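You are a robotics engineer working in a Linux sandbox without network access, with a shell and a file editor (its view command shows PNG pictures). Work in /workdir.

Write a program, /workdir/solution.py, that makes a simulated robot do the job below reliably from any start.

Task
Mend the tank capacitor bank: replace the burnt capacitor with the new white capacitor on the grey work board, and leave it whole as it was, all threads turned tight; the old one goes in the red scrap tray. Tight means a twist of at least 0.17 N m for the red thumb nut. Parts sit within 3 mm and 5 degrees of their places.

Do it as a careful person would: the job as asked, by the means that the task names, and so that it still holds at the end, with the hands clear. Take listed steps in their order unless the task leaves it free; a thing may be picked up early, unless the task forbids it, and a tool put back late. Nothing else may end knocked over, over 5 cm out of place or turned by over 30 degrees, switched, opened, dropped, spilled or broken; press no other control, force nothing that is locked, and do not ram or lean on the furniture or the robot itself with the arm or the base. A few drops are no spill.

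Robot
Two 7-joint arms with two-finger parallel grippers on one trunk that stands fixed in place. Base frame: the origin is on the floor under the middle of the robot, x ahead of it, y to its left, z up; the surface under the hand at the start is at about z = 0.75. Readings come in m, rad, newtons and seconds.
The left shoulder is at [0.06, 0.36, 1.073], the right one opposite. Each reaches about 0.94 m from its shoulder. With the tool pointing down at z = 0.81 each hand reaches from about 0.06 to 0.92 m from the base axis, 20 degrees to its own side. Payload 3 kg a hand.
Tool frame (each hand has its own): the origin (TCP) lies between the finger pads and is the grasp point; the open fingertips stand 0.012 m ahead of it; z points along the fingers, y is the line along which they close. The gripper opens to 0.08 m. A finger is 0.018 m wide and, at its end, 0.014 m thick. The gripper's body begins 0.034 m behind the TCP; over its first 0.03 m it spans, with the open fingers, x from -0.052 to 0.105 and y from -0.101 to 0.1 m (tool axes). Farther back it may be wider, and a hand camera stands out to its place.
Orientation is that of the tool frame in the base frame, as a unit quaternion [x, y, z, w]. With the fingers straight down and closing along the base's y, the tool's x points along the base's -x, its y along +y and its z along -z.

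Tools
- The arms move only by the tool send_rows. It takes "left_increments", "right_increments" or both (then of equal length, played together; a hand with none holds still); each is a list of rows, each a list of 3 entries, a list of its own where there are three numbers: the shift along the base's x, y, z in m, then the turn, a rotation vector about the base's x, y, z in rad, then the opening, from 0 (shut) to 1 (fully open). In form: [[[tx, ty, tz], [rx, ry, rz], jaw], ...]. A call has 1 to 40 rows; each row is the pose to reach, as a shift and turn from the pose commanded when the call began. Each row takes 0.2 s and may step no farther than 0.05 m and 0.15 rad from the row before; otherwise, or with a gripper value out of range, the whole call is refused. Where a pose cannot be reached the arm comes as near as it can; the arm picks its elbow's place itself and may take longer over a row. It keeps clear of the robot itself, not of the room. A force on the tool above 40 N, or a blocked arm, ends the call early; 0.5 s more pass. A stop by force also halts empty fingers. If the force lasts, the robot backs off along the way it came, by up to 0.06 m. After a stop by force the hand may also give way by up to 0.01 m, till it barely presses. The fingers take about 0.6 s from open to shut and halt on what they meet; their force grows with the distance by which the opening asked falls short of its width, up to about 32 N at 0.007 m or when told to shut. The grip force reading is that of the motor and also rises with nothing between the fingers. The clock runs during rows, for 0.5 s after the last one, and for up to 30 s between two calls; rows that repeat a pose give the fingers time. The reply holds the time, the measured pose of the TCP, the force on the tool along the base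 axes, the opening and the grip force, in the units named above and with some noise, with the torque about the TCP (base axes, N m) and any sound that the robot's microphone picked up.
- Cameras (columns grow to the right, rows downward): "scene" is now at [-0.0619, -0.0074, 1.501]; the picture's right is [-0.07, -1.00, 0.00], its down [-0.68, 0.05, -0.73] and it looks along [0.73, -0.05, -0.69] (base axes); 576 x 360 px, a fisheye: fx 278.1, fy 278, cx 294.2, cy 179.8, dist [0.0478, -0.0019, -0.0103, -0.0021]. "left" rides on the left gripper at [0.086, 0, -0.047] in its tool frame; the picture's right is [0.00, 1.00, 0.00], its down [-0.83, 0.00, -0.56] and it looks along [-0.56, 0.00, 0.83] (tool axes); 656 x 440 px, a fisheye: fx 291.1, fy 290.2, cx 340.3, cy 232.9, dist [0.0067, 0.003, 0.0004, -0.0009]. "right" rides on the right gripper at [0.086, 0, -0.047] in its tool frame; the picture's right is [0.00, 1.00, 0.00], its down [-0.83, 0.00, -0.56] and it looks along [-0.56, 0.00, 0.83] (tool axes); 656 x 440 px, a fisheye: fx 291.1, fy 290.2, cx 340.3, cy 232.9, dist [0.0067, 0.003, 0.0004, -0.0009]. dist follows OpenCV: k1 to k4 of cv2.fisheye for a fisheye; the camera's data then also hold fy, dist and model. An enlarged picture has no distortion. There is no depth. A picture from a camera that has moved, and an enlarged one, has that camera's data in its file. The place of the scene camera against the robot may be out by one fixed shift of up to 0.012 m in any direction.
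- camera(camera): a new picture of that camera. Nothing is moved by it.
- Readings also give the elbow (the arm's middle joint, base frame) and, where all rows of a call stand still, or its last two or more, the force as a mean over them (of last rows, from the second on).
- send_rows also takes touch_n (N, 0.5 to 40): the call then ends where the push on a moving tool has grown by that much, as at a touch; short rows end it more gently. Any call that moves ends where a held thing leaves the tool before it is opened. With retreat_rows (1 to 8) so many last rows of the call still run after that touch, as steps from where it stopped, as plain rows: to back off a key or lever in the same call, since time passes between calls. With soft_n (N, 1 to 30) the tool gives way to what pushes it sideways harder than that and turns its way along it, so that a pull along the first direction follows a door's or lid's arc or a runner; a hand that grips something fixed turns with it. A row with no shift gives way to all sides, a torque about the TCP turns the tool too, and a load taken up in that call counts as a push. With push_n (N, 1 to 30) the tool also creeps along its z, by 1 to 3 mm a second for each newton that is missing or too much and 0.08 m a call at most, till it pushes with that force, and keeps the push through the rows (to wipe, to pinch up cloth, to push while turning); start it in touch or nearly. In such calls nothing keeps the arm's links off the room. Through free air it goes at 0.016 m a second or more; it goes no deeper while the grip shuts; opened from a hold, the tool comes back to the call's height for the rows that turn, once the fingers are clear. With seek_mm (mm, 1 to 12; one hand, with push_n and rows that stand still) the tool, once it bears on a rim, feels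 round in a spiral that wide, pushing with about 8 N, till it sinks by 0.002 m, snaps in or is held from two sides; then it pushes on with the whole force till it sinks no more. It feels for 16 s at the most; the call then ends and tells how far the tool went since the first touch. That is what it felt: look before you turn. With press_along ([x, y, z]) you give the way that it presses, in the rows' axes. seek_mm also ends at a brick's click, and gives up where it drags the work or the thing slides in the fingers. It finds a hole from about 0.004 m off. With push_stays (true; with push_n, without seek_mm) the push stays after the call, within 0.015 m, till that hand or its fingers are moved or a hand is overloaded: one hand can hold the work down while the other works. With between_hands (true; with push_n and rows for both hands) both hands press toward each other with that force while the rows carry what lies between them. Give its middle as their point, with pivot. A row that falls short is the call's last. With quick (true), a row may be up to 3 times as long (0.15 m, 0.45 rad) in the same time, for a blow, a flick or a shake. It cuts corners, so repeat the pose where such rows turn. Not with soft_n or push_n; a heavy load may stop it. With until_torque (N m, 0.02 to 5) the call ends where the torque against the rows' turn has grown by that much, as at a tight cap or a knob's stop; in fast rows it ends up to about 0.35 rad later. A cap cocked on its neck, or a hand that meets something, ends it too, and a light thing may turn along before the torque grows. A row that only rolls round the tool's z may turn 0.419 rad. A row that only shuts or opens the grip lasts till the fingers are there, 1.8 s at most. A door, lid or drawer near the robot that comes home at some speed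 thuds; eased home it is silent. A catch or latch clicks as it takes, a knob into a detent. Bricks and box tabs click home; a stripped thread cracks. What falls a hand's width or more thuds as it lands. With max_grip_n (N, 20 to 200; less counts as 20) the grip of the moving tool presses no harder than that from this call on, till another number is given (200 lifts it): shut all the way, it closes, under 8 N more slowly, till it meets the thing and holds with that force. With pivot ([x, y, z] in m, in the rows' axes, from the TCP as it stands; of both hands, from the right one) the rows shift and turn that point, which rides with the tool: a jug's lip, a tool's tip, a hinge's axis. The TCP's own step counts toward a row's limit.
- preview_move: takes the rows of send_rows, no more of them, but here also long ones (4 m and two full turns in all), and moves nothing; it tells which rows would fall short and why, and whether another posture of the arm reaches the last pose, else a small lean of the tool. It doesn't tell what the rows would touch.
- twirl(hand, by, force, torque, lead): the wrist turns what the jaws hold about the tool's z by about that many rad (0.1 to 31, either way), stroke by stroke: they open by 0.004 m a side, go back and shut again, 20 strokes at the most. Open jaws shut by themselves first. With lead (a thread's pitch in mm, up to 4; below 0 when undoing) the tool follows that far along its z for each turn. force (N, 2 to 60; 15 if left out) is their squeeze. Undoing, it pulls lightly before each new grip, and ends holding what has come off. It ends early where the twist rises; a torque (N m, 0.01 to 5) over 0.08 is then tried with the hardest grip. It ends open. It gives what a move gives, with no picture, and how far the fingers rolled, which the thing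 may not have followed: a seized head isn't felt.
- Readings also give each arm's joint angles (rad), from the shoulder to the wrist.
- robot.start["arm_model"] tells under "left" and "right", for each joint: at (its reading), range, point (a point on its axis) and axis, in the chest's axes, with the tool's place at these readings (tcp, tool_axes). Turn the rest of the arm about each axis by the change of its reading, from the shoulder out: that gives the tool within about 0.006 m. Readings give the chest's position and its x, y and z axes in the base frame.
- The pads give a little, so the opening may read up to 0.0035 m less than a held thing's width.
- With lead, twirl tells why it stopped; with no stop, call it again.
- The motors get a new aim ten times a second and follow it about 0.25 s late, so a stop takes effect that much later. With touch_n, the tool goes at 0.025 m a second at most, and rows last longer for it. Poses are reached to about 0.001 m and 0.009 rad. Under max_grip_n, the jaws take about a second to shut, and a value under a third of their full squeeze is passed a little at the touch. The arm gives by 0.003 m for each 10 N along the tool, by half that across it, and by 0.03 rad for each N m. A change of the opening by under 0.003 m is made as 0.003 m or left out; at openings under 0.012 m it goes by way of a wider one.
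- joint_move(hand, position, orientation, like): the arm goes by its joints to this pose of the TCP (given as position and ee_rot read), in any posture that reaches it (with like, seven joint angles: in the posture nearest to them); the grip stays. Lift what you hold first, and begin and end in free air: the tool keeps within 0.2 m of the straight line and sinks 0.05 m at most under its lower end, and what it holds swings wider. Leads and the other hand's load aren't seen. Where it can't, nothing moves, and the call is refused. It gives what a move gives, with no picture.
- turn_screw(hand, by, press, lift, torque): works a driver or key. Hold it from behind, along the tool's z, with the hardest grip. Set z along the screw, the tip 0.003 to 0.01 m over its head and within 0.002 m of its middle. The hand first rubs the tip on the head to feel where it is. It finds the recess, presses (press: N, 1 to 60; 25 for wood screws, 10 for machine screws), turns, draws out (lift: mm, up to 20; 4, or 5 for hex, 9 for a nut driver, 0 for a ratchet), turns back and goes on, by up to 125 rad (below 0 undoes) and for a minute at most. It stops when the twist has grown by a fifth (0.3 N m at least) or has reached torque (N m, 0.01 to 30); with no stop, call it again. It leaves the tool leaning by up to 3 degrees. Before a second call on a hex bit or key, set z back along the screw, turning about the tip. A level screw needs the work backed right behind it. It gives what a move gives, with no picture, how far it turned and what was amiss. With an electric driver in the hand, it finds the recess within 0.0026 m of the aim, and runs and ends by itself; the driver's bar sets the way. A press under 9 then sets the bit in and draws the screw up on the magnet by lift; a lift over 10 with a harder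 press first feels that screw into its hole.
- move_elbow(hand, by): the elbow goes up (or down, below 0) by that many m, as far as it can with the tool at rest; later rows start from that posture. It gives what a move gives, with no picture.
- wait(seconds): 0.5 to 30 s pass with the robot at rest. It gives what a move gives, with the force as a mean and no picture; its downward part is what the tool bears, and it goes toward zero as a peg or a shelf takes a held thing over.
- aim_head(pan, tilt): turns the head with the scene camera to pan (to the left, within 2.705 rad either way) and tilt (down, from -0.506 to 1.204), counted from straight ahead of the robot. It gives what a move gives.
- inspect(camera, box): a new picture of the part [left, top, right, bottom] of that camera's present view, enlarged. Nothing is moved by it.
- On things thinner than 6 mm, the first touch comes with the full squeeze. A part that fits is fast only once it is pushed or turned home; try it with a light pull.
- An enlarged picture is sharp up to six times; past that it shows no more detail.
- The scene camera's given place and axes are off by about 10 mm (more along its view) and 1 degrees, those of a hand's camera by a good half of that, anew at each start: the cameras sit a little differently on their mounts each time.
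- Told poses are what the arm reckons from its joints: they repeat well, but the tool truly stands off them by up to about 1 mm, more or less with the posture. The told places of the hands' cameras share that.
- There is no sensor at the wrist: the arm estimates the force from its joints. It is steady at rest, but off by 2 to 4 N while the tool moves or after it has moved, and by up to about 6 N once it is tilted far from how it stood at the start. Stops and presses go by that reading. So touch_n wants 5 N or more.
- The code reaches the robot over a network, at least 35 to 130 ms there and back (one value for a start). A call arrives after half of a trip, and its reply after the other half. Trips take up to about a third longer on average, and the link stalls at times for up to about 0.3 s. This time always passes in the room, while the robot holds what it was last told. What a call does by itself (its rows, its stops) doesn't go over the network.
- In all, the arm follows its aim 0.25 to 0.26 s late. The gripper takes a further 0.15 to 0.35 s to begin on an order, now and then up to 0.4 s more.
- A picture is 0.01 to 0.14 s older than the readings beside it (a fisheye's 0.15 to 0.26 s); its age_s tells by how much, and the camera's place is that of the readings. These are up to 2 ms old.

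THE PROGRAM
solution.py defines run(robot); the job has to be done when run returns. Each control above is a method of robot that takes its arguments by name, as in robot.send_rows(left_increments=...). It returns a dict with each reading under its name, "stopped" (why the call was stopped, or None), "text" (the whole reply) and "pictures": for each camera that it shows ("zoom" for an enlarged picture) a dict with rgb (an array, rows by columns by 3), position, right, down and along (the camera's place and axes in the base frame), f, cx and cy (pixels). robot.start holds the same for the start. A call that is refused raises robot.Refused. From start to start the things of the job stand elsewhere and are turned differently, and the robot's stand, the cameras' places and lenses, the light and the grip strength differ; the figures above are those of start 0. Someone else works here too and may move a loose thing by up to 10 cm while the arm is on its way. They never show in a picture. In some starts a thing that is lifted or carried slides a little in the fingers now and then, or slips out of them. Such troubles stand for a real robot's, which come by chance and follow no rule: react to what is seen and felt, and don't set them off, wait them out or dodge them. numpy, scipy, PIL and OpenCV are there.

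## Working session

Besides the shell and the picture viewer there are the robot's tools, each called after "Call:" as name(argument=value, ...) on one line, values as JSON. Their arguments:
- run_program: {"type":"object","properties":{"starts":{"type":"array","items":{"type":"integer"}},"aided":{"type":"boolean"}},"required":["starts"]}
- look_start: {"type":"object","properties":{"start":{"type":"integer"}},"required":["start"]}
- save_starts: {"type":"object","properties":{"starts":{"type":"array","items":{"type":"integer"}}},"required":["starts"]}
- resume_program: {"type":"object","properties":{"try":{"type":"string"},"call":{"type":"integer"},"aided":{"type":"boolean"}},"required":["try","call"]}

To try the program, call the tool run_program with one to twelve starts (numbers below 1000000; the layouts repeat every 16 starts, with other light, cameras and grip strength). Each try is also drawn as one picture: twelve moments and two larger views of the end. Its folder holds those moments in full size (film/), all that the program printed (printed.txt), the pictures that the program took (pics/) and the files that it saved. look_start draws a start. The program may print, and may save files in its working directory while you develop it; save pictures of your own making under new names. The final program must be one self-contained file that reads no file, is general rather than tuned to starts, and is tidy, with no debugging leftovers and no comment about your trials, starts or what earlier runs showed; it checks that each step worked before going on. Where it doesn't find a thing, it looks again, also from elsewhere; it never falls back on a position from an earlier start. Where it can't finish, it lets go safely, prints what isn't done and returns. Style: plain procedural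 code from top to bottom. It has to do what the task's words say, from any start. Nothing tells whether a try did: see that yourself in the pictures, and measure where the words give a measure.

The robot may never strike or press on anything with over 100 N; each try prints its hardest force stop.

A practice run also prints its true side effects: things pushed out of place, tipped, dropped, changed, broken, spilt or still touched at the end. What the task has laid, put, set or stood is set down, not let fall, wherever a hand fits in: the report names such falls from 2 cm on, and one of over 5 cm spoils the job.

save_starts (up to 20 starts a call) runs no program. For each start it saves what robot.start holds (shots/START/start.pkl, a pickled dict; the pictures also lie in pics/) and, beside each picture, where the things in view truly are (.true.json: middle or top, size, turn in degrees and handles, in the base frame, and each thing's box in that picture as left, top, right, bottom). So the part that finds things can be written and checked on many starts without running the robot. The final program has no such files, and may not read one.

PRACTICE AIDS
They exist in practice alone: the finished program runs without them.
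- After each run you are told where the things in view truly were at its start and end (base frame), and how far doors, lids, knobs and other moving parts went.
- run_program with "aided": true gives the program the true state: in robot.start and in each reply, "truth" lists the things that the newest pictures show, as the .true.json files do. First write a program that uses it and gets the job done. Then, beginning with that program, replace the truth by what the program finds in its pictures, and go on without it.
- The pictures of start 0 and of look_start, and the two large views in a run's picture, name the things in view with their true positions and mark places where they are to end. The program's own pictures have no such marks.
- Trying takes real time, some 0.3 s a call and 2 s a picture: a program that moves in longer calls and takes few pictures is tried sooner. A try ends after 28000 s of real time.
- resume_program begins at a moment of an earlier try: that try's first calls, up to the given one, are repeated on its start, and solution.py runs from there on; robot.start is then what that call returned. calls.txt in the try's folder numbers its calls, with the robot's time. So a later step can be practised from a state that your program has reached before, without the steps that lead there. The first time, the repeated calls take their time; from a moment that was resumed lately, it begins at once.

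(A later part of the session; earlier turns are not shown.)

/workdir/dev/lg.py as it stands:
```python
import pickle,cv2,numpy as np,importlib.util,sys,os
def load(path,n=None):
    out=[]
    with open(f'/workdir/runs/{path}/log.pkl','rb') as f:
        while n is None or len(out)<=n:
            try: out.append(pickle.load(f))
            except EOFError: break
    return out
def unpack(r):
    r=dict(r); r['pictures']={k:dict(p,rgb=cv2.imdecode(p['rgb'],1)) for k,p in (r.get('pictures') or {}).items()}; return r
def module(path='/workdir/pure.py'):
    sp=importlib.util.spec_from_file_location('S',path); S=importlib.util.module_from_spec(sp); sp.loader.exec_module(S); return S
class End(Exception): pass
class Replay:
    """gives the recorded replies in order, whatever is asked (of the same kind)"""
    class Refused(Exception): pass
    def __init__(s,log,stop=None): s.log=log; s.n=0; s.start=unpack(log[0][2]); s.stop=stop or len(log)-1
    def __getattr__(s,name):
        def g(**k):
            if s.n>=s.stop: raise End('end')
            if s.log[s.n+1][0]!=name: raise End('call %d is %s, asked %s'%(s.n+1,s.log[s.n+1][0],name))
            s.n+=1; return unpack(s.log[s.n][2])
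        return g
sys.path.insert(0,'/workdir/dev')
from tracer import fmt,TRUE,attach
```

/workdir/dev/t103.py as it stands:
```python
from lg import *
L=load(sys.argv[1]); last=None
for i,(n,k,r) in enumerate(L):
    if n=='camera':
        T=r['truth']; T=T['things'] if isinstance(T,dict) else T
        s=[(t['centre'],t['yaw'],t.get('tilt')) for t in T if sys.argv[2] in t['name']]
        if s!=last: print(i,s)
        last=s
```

Call:
run_program(starts=[0,2,3,5,6,7,8,9,10,12,13,15])

```text
start 0: the program ran to its end; ended at 645 s after 256 calls; force stops 0; side effects: none; picture: runs/046_start0/film.png
truly, at the start (base frame, m): white capacitor middle [0.802, 0.095, 0.796], turned -135.0 degrees; white capacitor middle [0.776, 0.069, 0.796], turned -135.0 degrees; white capacitor middle [0.697, 0.091, 0.782], turned -169.0 degrees; white capacitor middle [0.725, 0.018, 0.796], turned -135.0 degrees; copper bus bar middle [0.764, 0.057, 0.824], turned -135.0 degrees; blue spacer sleeve middle [0.823, 0.116, 0.828], turned -135.0 degrees; blue spacer sleeve middle [0.704, -0.003, 0.828], turned -135.0 degrees; yellow guard middle [0.764, 0.057, 0.846], turned -135.0 degrees; red thumb nut middle [0.823, 0.116, 0.847], turned -135.0 degrees; red thumb nut middle [0.704, -0.003, 0.847], turned -135.0 degrees; burnt capacitor middle [0.751, 0.044, 0.796], turned -135.0 degrees; red scrap tray top [0.641, -0.112, 0.76], turned -99.0 degrees; red scrap tray middle [0.641, -0.112, 0.77], turned -99.0 degrees; tank bank leaflet middle [0.827, -0.184, 0.883], turned -135.0 degrees
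truly, at the end (base frame, m): white capacitor middle [0.803, 0.094, 0.796], turned -136.0 degrees; white capacitor middle [0.777, 0.068, 0.796], turned -136.0 degrees; white capacitor middle [0.73, 0.11, 0.769], turned 122.0 degrees; white capacitor middle [0.726, 0.018, 0.796], turned -136.0 degrees; copper bus bar middle [0.577, 0.038, 0.758], turned -136.0 degrees; blue spacer sleeve middle [0.702, 0.163, 0.759], turned -136.0 degrees; blue spacer sleeve middle [0.655, 0.119, 0.759], turned -137.0 degrees; yellow guard middle [0.652, 0.167, 0.759], turned -135.0 degrees; red thumb nut middle [0.774, 0.18, 0.762], turned 99.0 degrees; red thumb nut middle [0.637, 0.045, 0.762], turned 33.0 degrees; burnt capacitor middle [0.641, -0.111, 0.786], turned -76.0 degrees; red scrap tray top [0.641, -0.112, 0.76], turned -99.0 degrees; capacitor bank base middle [0.764, 0.056, 0.806], turned -135.0 degrees; grey work board middle [0.764, 0.056, 0.758], turned -135.0 degrees; red scrap tray middle [0.641, -0.112, 0.77], turned -99.0 degrees; tank bank leaflet middle [0.827, -0.184, 0.883], turned -135.0 degrees
truly, parts that move: bench supply voltage knob turns from 0 (shut) to 270 (open) degrees: 0 at the start, 0 to 0 on the way, 0 at the end
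DROP nut 1 t 97.2
Looking for the nut 1 again: it slipped out of the fingers.
DROP new capacitor t 344.8
Looking for the new capacitor again: it slipped out of the fingers.
Looking for the new capacitor again: there was no room for the fingers round it.
Looking for the new capacitor again: there was no room for the fingers round it.
Looking for the new capacitor again: there was no room for the fingers round it.
Looking for the new capacitor again: there was no room for the fingers round it.
Looking for the new capacitor again: there was no room for the fingers round it.
Looking for the new capacitor again: there was no room for the fingers round it.
Looking for the new capacitor again: there was no room for the fingers round it.
Looking for the new capacitor again: there was no room for the fingers round it.
Looking for the new capacitor again: there was no room for the fingers round it.
Stopped: the new capacitor does not go where it belongs. Not done: fitting the new capacitor, putting the bank together, tightening the nuts.
t 645.1 cpu 179

start 2: the program ran to its end; ended at 829 s after 360 calls; force stops 0; side effects: none; picture: runs/046_start2/film.png
truly, at the start (base frame, m): white capacitor middle [0.802, 0.095, 0.796], turned -135.0 degrees; white capacitor middle [0.776, 0.069, 0.796], turned -135.0 degrees; white capacitor middle [0.667, -0.073, 0.782], turned 123.0 degrees; white capacitor middle [0.725, 0.019, 0.796], turned -135.0 degrees; copper bus bar middle [0.764, 0.057, 0.824], turned -135.0 degrees; blue spacer sleeve middle [0.704, -0.003, 0.828], turned -135.0 degrees; yellow guard middle [0.764, 0.057, 0.846], turned -135.0 degrees; red thumb nut middle [0.823, 0.116, 0.847], turned -135.0 degrees; red thumb nut middle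 [0.704, -0.003, 0.847], turned -135.0 degrees; burnt capacitor middle [0.751, 0.044, 0.796], turned -135.0 degrees; red scrap tray top [0.559, -0.099, 0.76], turned -135.0 degrees; red scrap tray middle [0.559, -0.099, 0.77], turned -135.0 degrees; tank bank leaflet middle [0.827, -0.183, 0.883], turned -135.0 degrees
truly, at the end (base frame, m): white capacitor middle [0.798, 0.099, 0.796], turned -135.0 degrees; white capacitor middle [0.773, 0.073, 0.796], turned -134.0 degrees; white capacitor middle [0.749, 0.047, 0.796], turned 79.0 degrees; white capacitor middle [0.723, 0.022, 0.796], turned -134.0 degrees; copper bus bar middle [0.761, 0.06, 0.824], turned -134.0 degrees; blue spacer sleeve middle [0.702, 0.001, 0.828], turned -166.0 degrees; yellow guard middle [0.76, 0.061, 0.846], turned -135.0 degrees; red thumb nut middle [0.819, 0.121, 0.847], turned 57.0 degrees; red thumb nut middle [0.702, 0.0, 0.847], turned -150.0 degrees; burnt capacitor middle [0.559, -0.099, 0.786], turned -76.0 degrees; red scrap tray top [0.559, -0.099, 0.76], turned -135.0 degrees; capacitor bank base middle [0.761, 0.061, 0.806], turned -134.0 degrees; grey work board middle [0.764, 0.057, 0.758], turned -135.0 degrees; tank bank leaflet middle [0.827, -0.183, 0.883], turned -135.0 degrees; red scrap tray middle [0.559, -0.099, 0.77], turned -135.0 degrees; supply lead plug middle [0.98, 0.032, 0.753], turned -135.0 degrees
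truly, parts that move: bench supply voltage knob turns from 0 (shut) to 270 (open) degrees: 0 at the start, 0 to 0 on the way, 0 at the end
DROP nut 1 t 474.2
Looking for the nut 1 again: it slipped out of the fingers.
The bank is mended.
t 828.7 cpu 19

start 3: the program ran to its end; ended at 794 s after 345 calls; force stops 0; side effects: none; picture: runs/046_start3/film.png
truly, at the start (base frame, m): white capacitor middle [0.802, 0.095, 0.796], turned -135.0 degrees; white capacitor middle [0.776, 0.069, 0.796], turned -135.0 degrees; white capacitor middle [0.645, -0.123, 0.782], turned 136.0 degrees; white capacitor middle [0.725, 0.019, 0.796], turned -135.0 degrees; copper bus bar middle [0.764, 0.057, 0.824], turned -135.0 degrees; blue spacer sleeve middle [0.704, -0.003, 0.828], turned -135.0 degrees; yellow guard middle [0.764, 0.057, 0.846], turned -135.0 degrees; red thumb nut middle [0.823, 0.116, 0.847], turned -135.0 degrees; red thumb nut middle [0.704, -0.003, 0.847], turned -135.0 degrees; burnt capacitor middle [0.751, 0.044, 0.796], turned -135.0 degrees; red scrap tray top [0.559, -0.099, 0.76], turned -135.0 degrees; red scrap tray middle [0.559, -0.099, 0.77], turned -135.0 degrees; tank bank leaflet middle [0.827, -0.183, 0.883], turned -135.0 degrees; capacitor bank base middle [0.764, 0.057, 0.806], turned -135.0 degrees; grey work board middle [0.764, 0.057, 0.758], turned -135.0 degrees
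truly, at the end (base frame, m): white capacitor middle [0.802, 0.095, 0.796], turned -135.0 degrees; white capacitor middle [0.776, 0.07, 0.796], turned -135.0 degrees; white capacitor middle [0.75, 0.044, 0.796], turned -148.0 degrees; white capacitor middle [0.725, 0.019, 0.796], turned -135.0 degrees; copper bus bar middle [0.763, 0.057, 0.824], turned -135.0 degrees; blue spacer sleeve middle [0.822, 0.116, 0.828], turned -168.0 degrees; blue spacer sleeve middle [0.704, -0.003, 0.828], turned 179.0 degrees; yellow guard middle [0.763, 0.056, 0.846], turned -135.0 degrees; red thumb nut middle [0.823, 0.117, 0.847], turned 56.0 degrees; red thumb nut middle [0.704, -0.002, 0.847], turned 78.0 degrees; burnt capacitor middle [0.559, -0.101, 0.786], turned -76.0 degrees; red scrap tray top [0.559, -0.099, 0.76], turned -135.0 degrees; capacitor bank base middle [0.763, 0.057, 0.806], turned -135.0 degrees; grey work board middle [0.764, 0.057, 0.758], turned -135.0 degrees; tank bank leaflet middle [0.827, -0.183, 0.883], turned -135.0 degrees; red scrap tray middle [0.559, -0.099, 0.77], turned -135.0 degrees
truly, parts that move: bench supply voltage knob turns from 0 (shut) to 270 (open) degrees: 0 at the start, 0 to 0 on the way, 0 at the end
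DROP sleeve 2 t 245.8
Looking for the sleeve 2 again: it slipped out of the fingers.
The bank is mended.
t 793.9 cpu 17

start 5: the program ran to its end; ended at 1019 s after 474 calls; force stops 0; side effects: none; picture: runs/046_start5/film.png
truly, at the start (base frame, m): white capacitor middle [0.802, 0.095, 0.796], turned -135.0 degrees; white capacitor middle [0.776, 0.069, 0.796], turned -135.0 degrees; white capacitor middle [0.642, -0.158, 0.782], turned -144.0 degrees; white capacitor middle [0.725, 0.019, 0.796], turned -135.0 degrees; copper bus bar middle [0.764, 0.057, 0.824], turned -135.0 degrees; blue spacer sleeve middle [0.704, -0.003, 0.828], turned -135.0 degrees; yellow guard middle [0.764, 0.057, 0.846], turned -135.0 degrees; red thumb nut middle [0.823, 0.116, 0.847], turned -135.0 degrees; red thumb nut middle [0.704, -0.003, 0.847], turned -135.0 degrees; burnt capacitor middle [0.751, 0.044, 0.796], turned -135.0 degrees; red scrap tray top [0.595, -0.047, 0.76], turned -110.0 degrees; red scrap tray middle [0.595, -0.047, 0.77], turned -110.0 degrees; tank bank leaflet middle [0.82, -0.196, 0.883], turned -136.0 degrees; capacitor bank base middle [0.764, 0.057, 0.806], turned -135.0 degrees; grey work board middle [0.764, 0.057, 0.758], turned -135.0 degrees
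truly, at the end (base frame, m): white capacitor middle [0.801, 0.098, 0.796], turned -136.0 degrees; white capacitor middle [0.775, 0.073, 0.796], turned -136.0 degrees; white capacitor middle [0.75, 0.047, 0.796], turned -69.0 degrees; white capacitor middle [0.724, 0.023, 0.796], turned -135.0 degrees; copper bus bar middle [0.763, 0.06, 0.824], turned -135.0 degrees; blue spacer sleeve middle [0.822, 0.119, 0.828], turned -15.0 degrees; blue spacer sleeve middle [0.702, 0.001, 0.828], turned 178.0 degrees; yellow guard middle [0.763, 0.061, 0.846], turned -136.0 degrees; red thumb nut middle [0.822, 0.119, 0.847], turned 174.0 degrees; red thumb nut middle [0.702, 0.001, 0.847], turned -32.0 degrees; burnt capacitor middle [0.596, -0.048, 0.786], turned -76.0 degrees; red scrap tray top [0.595, -0.048, 0.76], turned -110.0 degrees; capacitor bank base middle [0.762, 0.06, 0.806], turned -135.0 degrees; grey work board middle [0.764, 0.056, 0.758], turned -135.0 degrees; red scrap tray middle [0.595, -0.048, 0.77], turned -110.0 degrees; tank bank leaflet middle [0.82, -0.196, 0.883], turned -136.0 degrees
truly, parts that move: bench supply current limit knob turns from 0 (shut) to 270 (open) degrees: 135 at the start, 135 to 135 on the way, 135 at the end
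DROP nut 1 t 99.9
Looking for the nut 1 again: it slipped out of the fingers.
DROP nut 2 t 272.6
Looking for the nut 2 again: it slipped out of the fingers.
DROP guard t 325.3
Looking for the guard again: it slipped out of the fingers.
DROP sleeve 2 t 526.3
Looking for the sleeve 2 again: it slipped out of the fingers.
DROP sleeve 2 t 585.7
Looking for the sleeve 2 again: it slipped out of the fingers.
The bank is mended.
t 1018.4 cpu 85

start 6: the program ran to its end; ended at 988 s after 419 calls; force stops 0; side effects: none; picture: runs/046_start6/film.png
truly, at the start (base frame, m): white capacitor middle [0.802, 0.095, 0.796], turned -135.0 degrees; white capacitor middle [0.776, 0.069, 0.796], turned -135.0 degrees; white capacitor middle [0.6, -0.025, 0.782], turned -9.0 degrees; white capacitor middle [0.725, 0.018, 0.796], turned -135.0 degrees; copper bus bar middle [0.764, 0.057, 0.824], turned -135.0 degrees; blue spacer sleeve middle [0.823, 0.116, 0.828], turned -135.0 degrees; blue spacer sleeve middle [0.704, -0.003, 0.828], turned -135.0 degrees; yellow guard middle [0.764, 0.057, 0.846], turned -135.0 degrees; red thumb nut middle [0.823, 0.116, 0.847], turned -135.0 degrees; red thumb nut middle [0.704, -0.003, 0.847], turned -135.0 degrees; burnt capacitor middle [0.751, 0.044, 0.796], turned -135.0 degrees; red scrap tray top [0.559, -0.099, 0.76], turned -135.0 degrees; red scrap tray middle [0.559, -0.099, 0.77], turned -135.0 degrees; tank bank leaflet middle [0.841, -0.166, 0.883], turned -135.0 degrees; capacitor bank base middle [0.764, 0.057, 0.806], turned -135.0 degrees
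truly, at the end (base frame, m): white capacitor middle [0.802, 0.094, 0.796], turned -136.0 degrees; white capacitor middle [0.776, 0.069, 0.796], turned -135.0 degrees; white capacitor middle [0.751, 0.044, 0.796], turned -70.0 degrees; white capacitor middle [0.725, 0.019, 0.796], turned -135.0 degrees; copper bus bar middle [0.764, 0.056, 0.824], turned -135.0 degrees; blue spacer sleeve middle [0.823, 0.115, 0.828], turned 179.0 degrees; blue spacer sleeve middle [0.704, -0.003, 0.827], turned 179.0 degrees; yellow guard middle [0.764, 0.055, 0.846], turned -135.0 degrees; red thumb nut middle [0.824, 0.116, 0.847], turned 102.0 degrees; red thumb nut middle [0.704, -0.002, 0.847], turned -144.0 degrees; burnt capacitor middle [0.56, -0.101, 0.786], turned 165.0 degrees; red scrap tray top [0.559, -0.099, 0.76], turned -135.0 degrees; capacitor bank base middle [0.764, 0.057, 0.806], turned -135.0 degrees; grey work board middle [0.764, 0.056, 0.758], turned -135.0 degrees; tank bank leaflet middle [0.841, -0.166, 0.883], turned -135.0 degrees; red scrap tray middle [0.559, -0.099, 0.77], turned -135.0 degrees
truly, parts that move: bench supply voltage knob turns from 0 (shut) to 270 (open) degrees: 0 at the start, 0 to 0 on the way, 0 at the end; bench supply current limit knob turns from 0 (shut) to 270 (open) degrees: 135 at the start, 135 to 135 on the way, 135 at the end
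DROP guard t 426.5
Looking for the guard again: it slipped out of the fingers.
DROP guard t 480.4
Looking for the guard again: it slipped out of the fingers.
DROP guard t 529.4
Looking for the guard again: it slipped out of the fingers.
DROP guard t 580.9
Looking for the guard again: it slipped out of the fingers.
The bank is mended.
t 987.5 cpu 114

start 7: the program ran to its end; ended at 726 s after 336 calls; force stops 0; side effects: none; picture: runs/046_start7/film.png
truly, at the start (base frame, m): white capacitor middle [0.802, 0.095, 0.796], turned -135.0 degrees; white capacitor middle [0.776, 0.069, 0.796], turned -135.0 degrees; white capacitor middle [0.641, -0.027, 0.782], turned 0.0 degrees; white capacitor middle [0.725, 0.019, 0.796], turned -135.0 degrees; copper bus bar middle [0.764, 0.057, 0.824], turned -135.0 degrees; blue spacer sleeve middle [0.823, 0.116, 0.828], turned -135.0 degrees; blue spacer sleeve middle [0.704, -0.003, 0.828], turned -135.0 degrees; yellow guard middle [0.764, 0.057, 0.846], turned -135.0 degrees; red thumb nut middle [0.823, 0.116, 0.847], turned -135.0 degrees; red thumb nut middle [0.704, -0.003, 0.847], turned -135.0 degrees; burnt capacitor middle [0.751, 0.044, 0.796], turned -135.0 degrees; red scrap tray top [0.559, -0.099, 0.76], turned -135.0 degrees; red scrap tray middle [0.559, -0.099, 0.77], turned -135.0 degrees; tank bank leaflet middle [0.816, -0.204, 0.883], turned -135.0 degrees; capacitor bank base middle [0.764, 0.057, 0.806], turned -135.0 degrees; grey work board middle [0.764, 0.057, 0.758], turned -135.0 degrees
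truly, at the end (base frame, m): white capacitor middle [0.803, 0.096, 0.796], turned -134.0 degrees; white capacitor middle [0.777, 0.071, 0.796], turned -134.0 degrees; white capacitor middle [0.753, 0.045, 0.796], turned -74.0 degrees; white capacitor middle [0.727, 0.019, 0.796], turned -134.0 degrees; copper bus bar middle [0.765, 0.058, 0.824], turned -134.0 degrees; blue spacer sleeve middle [0.823, 0.118, 0.828], turned 180.0 degrees; blue spacer sleeve middle [0.706, -0.002, 0.828], turned 156.0 degrees; yellow guard middle [0.765, 0.058, 0.846], turned -135.0 degrees; red thumb nut middle [0.823, 0.118, 0.847], turned 58.0 degrees; red thumb nut middle [0.706, -0.003, 0.847], turned 30.0 degrees; burnt capacitor middle [0.56, -0.099, 0.786], turned -76.0 degrees; red scrap tray top [0.559, -0.099, 0.76], turned -135.0 degrees; capacitor bank base middle [0.765, 0.058, 0.806], turned -134.0 degrees; grey work board middle [0.764, 0.057, 0.758], turned -135.0 degrees; tank bank leaflet middle [0.816, -0.204, 0.883], turned -135.0 degrees; red scrap tray middle [0.559, -0.099, 0.77], turned -135.0 degrees
The bank is mended.
t 726.2 cpu 15

start 8: the program ran to its end; ended at 832 s after 367 calls; force stops 0; side effects: none; picture: runs/046_start8/film.png
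truly, at the start (base frame, m): white capacitor middle [0.802, 0.095, 0.796], turned -135.0 degrees; white capacitor middle [0.776, 0.069, 0.796], turned -135.0 degrees; white capacitor middle [0.654, -0.026, 0.782], turned 121.0 degrees; white capacitor middle [0.725, 0.018, 0.796], turned -135.0 degrees; copper bus bar middle [0.764, 0.057, 0.824], turned -135.0 degrees; blue spacer sleeve middle [0.704, -0.003, 0.828], turned -135.0 degrees; yellow guard middle [0.764, 0.057, 0.846], turned -135.0 degrees; red thumb nut middle [0.823, 0.116, 0.847], turned -135.0 degrees; red thumb nut middle [0.704, -0.003, 0.847], turned -135.0 degrees; burnt capacitor middle [0.751, 0.044, 0.796], turned -135.0 degrees; red scrap tray top [0.559, -0.099, 0.76], turned -135.0 degrees; red scrap tray middle [0.559, -0.099, 0.77], turned -135.0 degrees; tank bank leaflet middle [0.827, -0.184, 0.883], turned -135.0 degrees; capacitor bank base middle [0.764, 0.057, 0.806], turned -135.0 degrees; grey work board middle [0.764, 0.057, 0.758], turned -135.0 degrees
truly, at the end (base frame, m): white capacitor middle [0.799, 0.097, 0.796], turned -134.0 degrees; white capacitor middle [0.774, 0.071, 0.796], turned -134.0 degrees; white capacitor middle [0.75, 0.045, 0.796], turned -72.0 degrees; white capacitor middle [0.724, 0.019, 0.796], turned -134.0 degrees; copper bus bar middle [0.761, 0.058, 0.824], turned -134.0 degrees; blue spacer sleeve middle [0.704, -0.003, 0.827], turned -179.0 degrees; yellow guard middle [0.762, 0.058, 0.846], turned -133.0 degrees; red thumb nut middle [0.82, 0.119, 0.847], turned -45.0 degrees; red thumb nut middle [0.704, -0.002, 0.847], turned -38.0 degrees; burnt capacitor middle [0.56, -0.1, 0.786], turned -76.0 degrees; red scrap tray top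 [0.559, -0.1, 0.76], turned -135.0 degrees; capacitor bank base middle [0.762, 0.059, 0.806], turned -134.0 degrees; grey work board middle [0.764, 0.056, 0.758], turned -135.0 degrees; tank bank leaflet middle [0.827, -0.184, 0.883], turned -135.0 degrees; red scrap tray middle [0.559, -0.1, 0.77], turned -135.0 degrees; supply lead plug middle [0.98, 0.031, 0.753], turned -135.0 degrees
truly, parts that move: bench supply current limit knob turns from 0 (shut) to 270 (open) degrees: 135 at the start, 135 to 135 on the way, 135 at the end; bench supply voltage knob turns from 0 (shut) to 270 (open) degrees: 0 at the start, 0 to 0 on the way, 0 at the end
DROP nut 2 t 179.4
Looking for the nut 2 again: it slipped out of the fingers.
DROP new capacitor t 336.9
Looking for the new capacitor again: it slipped out of the fingers.
DROP bus bar t 397.3
Looking for the bus bar again: it slipped out of the fingers.
The bank is mended.
t 831.9 cpu 63

start 9: the program ran to its end; ended at 818 s after 376 calls; force stops 0; side effects: none; picture: runs/046_start9/film.png
truly, at the start (base frame, m): white capacitor middle [0.802, 0.095, 0.796], turned -135.0 degrees; white capacitor middle [0.776, 0.069, 0.796], turned -135.0 degrees; white capacitor middle [0.643, -0.027, 0.782], turned 134.0 degrees; white capacitor middle [0.725, 0.018, 0.796], turned -135.0 degrees; copper bus bar middle [0.764, 0.057, 0.824], turned -135.0 degrees; blue spacer sleeve middle [0.823, 0.116, 0.828], turned -135.0 degrees; blue spacer sleeve middle [0.704, -0.003, 0.828], turned -135.0 degrees; yellow guard middle [0.764, 0.057, 0.846], turned -135.0 degrees; red thumb nut middle [0.823, 0.116, 0.847], turned -135.0 degrees; red thumb nut middle [0.704, -0.003, 0.847],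 turned -135.0 degrees; burnt capacitor middle [0.751, 0.044, 0.796], turned -135.0 degrees; red scrap tray top [0.559, -0.099, 0.76], turned -135.0 degrees; red scrap tray middle [0.559, -0.099, 0.77], turned -135.0 degrees; tank bank leaflet middle [0.827, -0.184, 0.883], turned -135.0 degrees
truly, at the end (base frame, m): white capacitor middle [0.8, 0.097, 0.796], turned -134.0 degrees; white capacitor middle [0.775, 0.071, 0.796], turned -134.0 degrees; white capacitor middle [0.75, 0.045, 0.796], turned 62.0 degrees; white capacitor middle [0.725, 0.019, 0.796], turned -134.0 degrees; copper bus bar middle [0.763, 0.057, 0.824], turned -134.0 degrees; blue spacer sleeve middle [0.704, -0.002, 0.828], turned 137.0 degrees; yellow guard middle [0.762, 0.058, 0.846], turned -135.0 degrees; red thumb nut middle [0.821, 0.119, 0.847], turned 102.0 degrees; red thumb nut middle [0.704, -0.002, 0.847], turned 53.0 degrees; burnt capacitor middle [0.563, -0.105, 0.773], turned 46.0 degrees; red scrap tray top [0.559, -0.1, 0.76], turned -135.0 degrees; capacitor bank base middle [0.763, 0.058, 0.806], turned -134.0 degrees; grey work board middle [0.764, 0.056, 0.758], turned -135.0 degrees; tank bank leaflet middle [0.827, -0.184, 0.883], turned -135.0 degrees; red scrap tray middle [0.559, -0.1, 0.77], turned -135.0 degrees; supply lead plug middle [0.98, 0.031, 0.753], turned -135.0 degrees
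truly, parts that move: bench supply voltage knob turns from 0 (shut) to 270 (open) degrees: 0 at the start, 0 to 0 on the way, 0 at the end
DROP burnt capacitor t 280.6
Looking for the burnt capacitor again: it slipped out of the fingers.
Looking for the burnt capacitor again: there was no room for the fingers round it.
The bank is mended.
t 817.7 cpu 49

start 10: the program ran to its end; ended at 854 s after 398 calls; force stops 0; side effects: none; picture: runs/046_start10/film.png
truly, at the start (base frame, m): white capacitor middle [0.802, 0.095, 0.796], turned -135.0 degrees; white capacitor middle [0.776, 0.069, 0.796], turned -135.0 degrees; white capacitor middle [0.752, 0.147, 0.782], turned 106.0 degrees; white capacitor middle [0.725, 0.019, 0.796], turned -135.0 degrees; copper bus bar middle [0.764, 0.057, 0.824], turned -135.0 degrees; blue spacer sleeve middle [0.823, 0.116, 0.828], turned -135.0 degrees; blue spacer sleeve middle [0.704, -0.003, 0.828], turned -135.0 degrees; yellow guard middle [0.764, 0.057, 0.846], turned -135.0 degrees; red thumb nut middle [0.823, 0.116, 0.847], turned -135.0 degrees; red thumb nut middle [0.704, -0.003, 0.847], turned -135.0 degrees; burnt capacitor middle [0.751, 0.044, 0.796], turned -135.0 degrees; red scrap tray top [0.559, -0.099, 0.76], turned -135.0 degrees; red scrap tray middle [0.559, -0.099, 0.77], turned -135.0 degrees; tank bank leaflet middle [0.821, -0.193, 0.883], turned -136.0 degrees; capacitor bank base middle [0.764, 0.057, 0.806], turned -135.0 degrees; gate transformer board middle [0.838, -0.444, 0.764], turned 40.0 degrees
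truly, at the end (base frame, m): white capacitor middle [0.802, 0.095, 0.796], turned -135.0 degrees; white capacitor middle [0.777, 0.07, 0.796], turned -135.0 degrees; white capacitor middle [0.752, 0.045, 0.796], turned 45.0 degrees; white capacitor middle [0.726, 0.019, 0.796], turned -134.0 degrees; copper bus bar middle [0.763, 0.057, 0.824], turned -134.0 degrees; blue spacer sleeve middle [0.822, 0.117, 0.828], turned 179.0 degrees; blue spacer sleeve middle [0.705, -0.002, 0.828], turned 179.0 degrees; yellow guard middle [0.764, 0.057, 0.846], turned -135.0 degrees; red thumb nut middle [0.823, 0.117, 0.847], turned -84.0 degrees; red thumb nut middle [0.705, -0.003, 0.847], turned 50.0 degrees; burnt capacitor middle [0.561, -0.1, 0.786], turned -75.0 degrees; red scrap tray top [0.559, -0.099, 0.76], turned -135.0 degrees; capacitor bank base middle [0.764, 0.057, 0.806], turned -134.0 degrees; grey work board middle [0.764, 0.056, 0.758], turned -135.0 degrees; tank bank leaflet middle [0.821, -0.193, 0.883], turned -136.0 degrees; red scrap tray middle [0.559, -0.099, 0.77], turned -135.0 degrees
truly, parts that move: bench supply voltage knob turns from 0 (shut) to 270 (open) degrees: 0 at the start, 0 to 0 on the way, 0 at the end
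DROP nut 2 t 179.2
Looking for the nut 2 again: it slipped out of the fingers.
DROP guard t 232.9
Looking for the guard again: it slipped out of the fingers.
The bank is mended.
t 854.1 cpu 44

start 12: the program ran to its end; ended at 900 s after 392 calls; force stops 0; side effects: none; picture: runs/046_start12/film.png
truly, at the start (base frame, m): white capacitor middle [0.802, 0.095, 0.796], turned -135.0 degrees; white capacitor middle [0.776, 0.069, 0.796], turned -135.0 degrees; white capacitor middle [0.664, 0.057, 0.782], turned 66.0 degrees; white capacitor middle [0.725, 0.019, 0.796], turned -135.0 degrees; copper bus bar middle [0.764, 0.057, 0.824], turned -135.0 degrees; blue spacer sleeve middle [0.823, 0.116, 0.828], turned -135.0 degrees; blue spacer sleeve middle [0.704, -0.003, 0.828], turned -135.0 degrees; yellow guard middle [0.764, 0.057, 0.846], turned -135.0 degrees; red thumb nut middle [0.823, 0.116, 0.847], turned -135.0 degrees; red thumb nut middle [0.704, -0.003, 0.847], turned -135.0 degrees; burnt capacitor middle [0.751, 0.044, 0.796], turned -135.0 degrees; red scrap tray top [0.595, -0.057, 0.76], turned -18.0 degrees; red scrap tray middle [0.595, -0.057, 0.77], turned -18.0 degrees; tank bank leaflet middle [0.827, -0.183, 0.883], turned -135.0 degrees; capacitor bank base middle [0.764, 0.057, 0.806], turned -135.0 degrees; grey work board middle [0.764, 0.057, 0.758], turned -135.0 degrees
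truly, at the end (base frame, m): white capacitor middle [0.802, 0.097, 0.796], turned -134.0 degrees; white capacitor middle [0.777, 0.071, 0.796], turned -134.0 degrees; white capacitor middle [0.752, 0.045, 0.796], turned 141.0 degrees; white capacitor middle [0.727, 0.02, 0.796], turned -134.0 degrees; copper bus bar middle [0.765, 0.058, 0.824], turned -134.0 degrees; blue spacer sleeve middle [0.823, 0.118, 0.828], turned -128.0 degrees; blue spacer sleeve middle [0.706, -0.002, 0.828], turned 180.0 degrees; yellow guard middle [0.765, 0.058, 0.846], turned -135.0 degrees; red thumb nut middle [0.823, 0.119, 0.847], turned 58.0 degrees; red thumb nut middle [0.706, -0.002, 0.847], turned 52.0 degrees; burnt capacitor middle [0.596, -0.053, 0.773], turned 74.0 degrees; red scrap tray top [0.595, -0.057, 0.76], turned -18.0 degrees; capacitor bank base middle [0.764, 0.058, 0.806], turned -134.0 degrees; grey work board middle [0.764, 0.057, 0.758], turned -135.0 degrees; red scrap tray middle [0.595, -0.057, 0.77], turned -18.0 degrees; tank bank leaflet middle [0.827, -0.183, 0.883], turned -135.0 degrees
truly, parts that move: bench supply voltage knob turns from 0 (shut) to 270 (open) degrees: 0 at the start, 0 to 0 on the way, 0 at the end
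DROP burnt capacitor t 287.9
Looking for the burnt capacitor again: it slipped out of the fingers.
DROP guard t 521.1
Looking for the guard again: it slipped out of the fingers.
The bank is mended.
t 899.7 cpu 89

start 13: the program ran to its end; ended at 647 s after 360 calls; force stops 1, the hardest at 40 N; side effects: none; picture: runs/046_start13/film.png
truly, at the start (base frame, m): white capacitor middle [0.802, 0.095, 0.796], turned -135.0 degrees; white capacitor middle [0.776, 0.069, 0.796], turned -135.0 degrees; white capacitor middle [0.615, 0.004, 0.782], turned -35.0 degrees; white capacitor middle [0.725, 0.018, 0.796], turned -135.0 degrees; copper bus bar middle [0.764, 0.057, 0.824], turned -135.0 degrees; blue spacer sleeve middle [0.823, 0.116, 0.828], turned -135.0 degrees; blue spacer sleeve middle [0.704, -0.003, 0.828], turned -135.0 degrees; yellow guard middle [0.764, 0.057, 0.846], turned -135.0 degrees; red thumb nut middle [0.823, 0.116, 0.847], turned -135.0 degrees; red thumb nut middle [0.704, -0.003, 0.847], turned -135.0 degrees; burnt capacitor middle [0.751, 0.044, 0.796], turned -135.0 degrees; red scrap tray top [0.559, -0.099, 0.76], turned -135.0 degrees; red scrap tray middle [0.559, -0.099, 0.77], turned -135.0 degrees; tank bank leaflet middle [0.827, -0.184, 0.883], turned -135.0 degrees; capacitor bank base middle [0.764, 0.057, 0.806], turned -135.0 degrees; grey work board middle [0.764, 0.057, 0.758], turned -135.0 degrees
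truly, at the end (base frame, m): white capacitor middle [0.801, 0.095, 0.796], turned -136.0 degrees; white capacitor middle [0.776, 0.069, 0.796], turned -134.0 degrees; white capacitor middle [0.751, 0.045, 0.796], turned -93.0 degrees; white capacitor middle [0.726, 0.018, 0.796], turned -136.0 degrees; copper bus bar middle [0.763, 0.057, 0.824], turned -134.0 degrees; blue spacer sleeve middle [0.822, 0.117, 0.828], turned 177.0 degrees; blue spacer sleeve middle [0.726, 0.046, 0.778], turned -90.0 degrees; yellow guard middle [0.651, 0.168, 0.759], turned -135.0 degrees; red thumb nut middle [0.774, 0.18, 0.762], turned 98.0 degrees; red thumb nut middle [0.607, 0.074, 0.756], turned 100.0 degrees; burnt capacitor middle [0.559, -0.098, 0.786], turned 152.0 degrees; red scrap tray top [0.559, -0.099, 0.76], turned -135.0 degrees; capacitor bank base middle [0.763, 0.057, 0.806], turned -135.0 degrees; grey work board middle [0.764, 0.056, 0.758], turned -135.0 degrees; tank bank leaflet middle [0.827, -0.184, 0.883], turned -135.0 degrees; red scrap tray middle [0.559, -0.099, 0.77], turned -135.0 degrees
truly, parts that move: bench supply voltage knob turns from 0 (shut) to 270 (open) degrees: 0 at the start, 0 to 0 on the way, 0 at the end
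DROP burnt capacitor t 281.9
Looking for the burnt capacitor again: it slipped out of the fingers.
Looking for the sleeve 1 again: the fingers did not close on it.
Looking for the sleeve 1 again: there was no room for the fingers round it.
Looking for the sleeve 1 again: there was no room for the fingers round it.
Looking for the sleeve 1 again: there was no room for the fingers round it.
Looking for the sleeve 1 again: there was no room for the fingers round it.
Looking for the sleeve 1 again: there was no room for the fingers round it.
Looking for the sleeve 1 again: there was no room for the fingers round it.
Looking for the sleeve 1 again: there was no room for the fingers round it.
Looking for the sleeve 1 again: there was no room for the fingers round it.
Looking for the sleeve 1 again: there was no room for the fingers round it.
Stopped: the sleeve 1 does not go where it belongs. Not done: putting the bank together, tightening the nuts.
t 647.4 cpu 81

start 15: the program ran to its end; ended at 873 s after 373 calls; force stops 0; side effects: none; picture: runs/046_start15/film.png
truly, at the start (base frame, m): white capacitor middle [0.802, 0.095, 0.796], turned -135.0 degrees; white capacitor middle [0.776, 0.069, 0.796], turned -135.0 degrees; white capacitor middle [0.689, -0.124, 0.782], turned 26.0 degrees; white capacitor middle [0.725, 0.019, 0.796], turned -135.0 degrees; copper bus bar middle [0.764, 0.057, 0.824], turned -135.0 degrees; blue spacer sleeve middle [0.823, 0.116, 0.828], turned -135.0 degrees; blue spacer sleeve middle [0.704, -0.003, 0.828], turned -135.0 degrees; yellow guard middle [0.764, 0.057, 0.846], turned -135.0 degrees; red thumb nut middle [0.823, 0.116, 0.847], turned -135.0 degrees; red thumb nut middle [0.704,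 -0.003, 0.847], turned -135.0 degrees; burnt capacitor middle [0.751, 0.044, 0.796], turned -135.0 degrees; red scrap tray top [0.559, -0.099, 0.76], turned -135.0 degrees; tank bank leaflet middle [0.827, -0.183, 0.883], turned -135.0 degrees; red scrap tray middle [0.559, -0.099, 0.77], turned -135.0 degrees; capacitor bank base middle [0.764, 0.057, 0.806], turned -135.0 degrees; grey work board middle [0.764, 0.057, 0.758], turned -135.0 degrees
truly, at the end (base frame, m): white capacitor middle [0.8, 0.098, 0.796], turned -134.0 degrees; white capacitor middle [0.775, 0.073, 0.796], turned -134.0 degrees; white capacitor middle [0.75, 0.047, 0.796], turned -33.0 degrees; white capacitor middle [0.725, 0.021, 0.796], turned -134.0 degrees; copper bus bar middle [0.762, 0.06, 0.824], turned -134.0 degrees; blue spacer sleeve middle [0.82, 0.12, 0.828], turned -178.0 degrees; blue spacer sleeve middle [0.704, -0.001, 0.827], turned -178.0 degrees; yellow guard middle [0.763, 0.059, 0.846], turned -134.0 degrees; red thumb nut middle [0.821, 0.12, 0.847], turned 60.0 degrees; red thumb nut middle [0.704, -0.001, 0.847], turned 99.0 degrees; burnt capacitor middle [0.56, -0.098, 0.786], turned -76.0 degrees; red scrap tray top [0.559, -0.099, 0.76], turned -135.0 degrees; capacitor bank base middle [0.762, 0.06, 0.806], turned -134.0 degrees; grey work board middle [0.764, 0.057, 0.758], turned -135.0 degrees; tank bank leaflet middle [0.827, -0.183, 0.883], turned -135.0 degrees; red scrap tray middle [0.559, -0.099, 0.77], turned -135.0 degrees
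DROP guard t 399.6
Looking for the guard again: it slipped out of the fingers.
DROP guard t 451.2
Looking for the guard again: it slipped out of the fingers.
DROP nut 1 t 544.8
Looking for the nut 1 again: it slipped out of the fingers.
The bank is mended.
t 873.0 cpu 70
```

```bash
cd /workdir; grep -n -v "track_load\|track_bank" runs/046_start13/trace.txt | cut -c1-170 | sed -n '/transfer bus bar (0/,$p' | head -50
```

```text
97: 386.6 186 > transfer bus bar (0,0.06)
98: 390.6 188    aim plan_grasp bus bar (0,0.06) 0.05 = <29.9 119.9 14.9 y90.0 l0.0> 
99: 398.4 192    lift bus bar = None grip [ 0.4 -0.  21.1]
102: 401.0 194    aim plan_release bus bar (0,0.06) 0.016 = <-1.0 0.5 81.1 y90.2 l0.1> 
103: 411.3 201    sink 0.8371 0.008 = -0.0003291 F[0.9, 0.1, 1.3]
105: 413.7 204    height_on_stud bus bar = 0.06021 
106: 413.7 204 > transfer sleeve 2 (0.084,0.063)
107: 416.0 206    track sleeve 1 = False <-33.6 137.8 6.2 y-12.0 l90.0> 0
108: 416.0 206    aim plan_grasp sleeve 2 (0.084,0.063) 0.05 = <30.0 80.2 14.1 y90.1 l0.0> 
109: 422.4 210    lift sleeve 2 = None grip [ 0.3  0.  14.3]
112: 425.8 212    track sleeve 1 = False <-33.6 137.8 6.2 y-12.0 l90.0> 0
113: 425.8 212    aim plan_release sleeve 2 (0.084,0.063) 0.016 = <83.1 0.8 76.5 y45.1 l0.1> 
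114: 431.1 214    sink 0.8325 0.008 = 0.0008206 F[0.1, 1.9, 3.0]
116: 433.3 217    track sleeve 1 = False <-33.6 137.8 6.2 y-12.0 l90.0> 0
117: 433.3 217    height_on_stud sleeve 2 = 0.06316 
118: 433.3 217 > transfer sleeve 1 (-0.084,0.063)
119: 433.3 217    aim plan_grasp sleeve 1 (-0.084,0.063) 0.05 = None 
120: 437.4 221    track sleeve 1 = False <-33.6 137.8 6.2 y-12.0 l90.0> 0
121: 437.4 223    aim plan_grasp sleeve 1 parked 0.05 = <-35.4 129.0 13.7 y78.0 l17.2> 
122: 445.2 229 > find sleeve 1
123: 449.1 231    search sleeve 1 (pic) = (<-66.3 10.3 63.1 y-4.2 l0.0>,1) 
126: 455.0 235    search sleeve 1 (pic,pic) 0.06 = (<-63.5 17.7 72.2 y-8.9 l90.0>,1) 
127: 455.0 235    search sleeve 1 (pic,pic) 0.06 = (<-63.4 17.9 72.6 y-9.0 l88.8>,1) 
128: 455.0 235    examine sleeve 1 <-66.3 10.3 63.1 y-4.2 l0.0> = True <-63.5 17.7 72.2 y-8.9 l90.0> loose
129: 463.9 239    search nut 1 (pic,pic) 0.06 = (<-99.3 124.1 -5.9 y-140.3 l0.0>,1) 
130: 463.9 239    search nut 1 (pic,pic) 0.06 = (<-98.9 123.9 -5.1 y-142.6 l3.2>,1) 
131: 463.9 239    examine nut 1 <-100.1 124.7 -5.9 y-141.8 l0.0> = True <-99.3 124.1 -5.9 y-140.3 l0.0> loose
132: 463.9 239    aim plan_grasp sleeve 1 (-0.084,0.063) 0.05 = None 
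133: 463.9 239    aim plan_grasp sleeve 1 parked 0.05 = None 
134: 463.9 239 > make_room sleeve 1
135: 463.9 241 > drag sleeve 1 <-64.8 8.8 93.1 y60.1 l0.0> [-0.021  0.021  0.   ]
136: 473.1 243    sink 0.8491 0.008 = -0.001271 F[0.5, 0.9, 2.0]
137: 478.6 248 > find sleeve 1
139: 482.6 250    search sleeve 1 (pic) = (<-51.2 40.0 22.8 y26.5 l90.0>,1) 
142: 488.1 254    search sleeve 1 (pic,pic) 0.06 = (<-51.4 40.1 22.8 y26.3 l90.0>,1) 
143: 488.1 254    search sleeve 1 (pic,pic) 0.06 = (<-51.2 40.4 24.3 y25.7 l84.7>,0.9807) 
144: 488.1 254    examine sleeve 1 <-51.2 40.0 22.8 y26.5 l90.0> = True <-51.4 40.1 22.8 y26.3 l90.0> loose
145: 488.1 254    aim plan_grasp sleeve 1 (-0.084,0.063) 0.05 = None 
146: 488.1 254    aim plan_grasp sleeve 1 parked 0.05 = None 
147: 488.1 254 > make_room sleeve 1
148: 488.1 257 > drag sleeve 1 <-47.4 27.0 45.8 y-89.9 l17.2> [-0.013  0.013  0.   ]
149: 499.2 259    sink 0.8018 0.008 = 0.0002054 F[1.0, 0.1, -0.4]
150: 504.3 264 > find sleeve 1
152: 513.3 267    search sleeve 1 (pic) = (<-41.2 26.5 22.8 y44.9 l90.0>,1) 
155: 518.9 271    search sleeve 1 (pic,pic) 0.06 = (<-41.2 26.3 22.8 y45.3 l90.0>,1) 
156: 518.9 271    search sleeve 1 (pic,pic) 0.06 = (<-41.1 26.4 22.7 y45.1 l89.4>,1) 
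157: 518.9 271    examine sleeve 1 <-41.2 26.5 22.8 y44.9 l90.0> = True <-41.2 26.3 22.8 y45.3 l90.0> loose
158: 518.9 271    aim plan_grasp sleeve 1 (-0.084,0.063) 0.05 = None 
159: 518.9 271    aim plan_grasp sleeve 1 parked 0.05 = None 
160: 518.9 271 > make_room sleeve 1
```

```bash
cd /workdir; grep -n -v "track_load\|track_bank" runs/046_start0/trace.txt | cut -c1-170 | sed -n '/transfer new/,$p' | head -30; cd dev; python3 t103.py 046_start0 "white cap" | tail -5 | cut -c1-250
```

```text
80: 333.5 155 > transfer new capacitor (-0.018,0.014)
81: 336.8 157    aim plan_grasp new capacitor (-0.018,0.014) 0.05 = <-23.6 71.2 42.0 y90.0 l0.0> 
82: 343.2 161    lift new capacitor = None grip [-0.4 -0.  42.5]
83: 348.3 166 > find new capacitor
84: 351.8 168    search new capacitor (pic) = (<32.5 57.2 13.1 y-102.8 l90.0>,0.8821) 
85: 359.8 172    search new capacitor (pic,pic) 0.06 = (<-13.0 67.7 13.1 y77.4 l90.0>,0.9235) 
86: 359.8 172    search new capacitor (pic,pic) 0.06 = (<-12.9 67.8 13.2 y77.3 l89.6>,0.9218) 
87: 359.8 172    examine new capacitor <32.5 57.2 13.1 y-102.8 l90.0> = True <-13.0 67.7 13.1 y77.4 l90.0> loose
88: 359.8 172    aim plan_grasp new capacitor (-0.018,0.014) 0.05 = None 
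89: 359.8 172    aim plan_grasp new capacitor parked 0.05 = None 
90: 359.8 172 > make_room new capacitor
91: 377.1 175 > find new capacitor
92: 382.8 177    search new capacitor (pic) = (<32.7 58.0 13.1 y-102.0 l90.0>,0.8849) 
93: 390.4 181    search new capacitor (pic,pic) 0.06 = (<-13.1 67.6 13.1 y77.7 l90.0>,0.9153) 
94: 390.4 181    search new capacitor (pic,pic) 0.06 = (<-13.0 67.6 13.0 y77.5 l89.5>,0.9397) 
95: 390.4 181    examine new capacitor <32.7 58.0 13.1 y-102.0 l90.0> = True <-13.1 67.6 13.1 y77.7 l90.0> loose
96: 390.4 181    aim plan_grasp new capacitor (-0.018,0.014) 0.05 = None 
97: 390.4 181    aim plan_grasp new capacitor parked 0.05 = None 
98: 390.4 181 > make_room new capacitor
99: 405.6 184 > find new capacitor
100: 411.3 186    search new capacitor (pic) = (<32.6 57.7 13.1 y-102.3 l90.0>,0.9289) 
101: 418.6 190    search new capacitor (pic,pic) 0.06 = (<-13.0 68.0 13.1 y77.3 l90.0>,0.9314) 
102: 418.6 190    search new capacitor (pic,pic) 0.06 = (<-12.9 67.9 13.0 y77.5 l89.6>,0.927) 
103: 418.6 190    examine new capacitor <32.6 57.7 13.1 y-102.3 l90.0> = True <-13.0 68.0 13.1 y77.3 l90.0> loose
104: 418.6 190    aim plan_grasp new capacitor (-0.018,0.014) 0.05 = None 
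105: 418.6 190    aim plan_grasp new capacitor parked 0.05 = None 
106: 418.6 190 > make_room new capacitor
107: 439.8 193 > find new capacitor
108: 445.5 195    search new capacitor (pic) = (<32.5 58.2 13.1 y-101.9 l90.0>,0.8989) 
109: 453.2 199    search new capacitor (pic,pic) 0.06 = (<-12.9 67.8 13.1 y77.3 l90.0>,0.9272) Traceback (most recent call last):
  File "/workdir/dev/t103.py", line 5, in <module>
    T=r['truth']; T=T['things'] if isinstance(T,dict) else T
      ~^^^^^^^^^
KeyError: 'truth'
```

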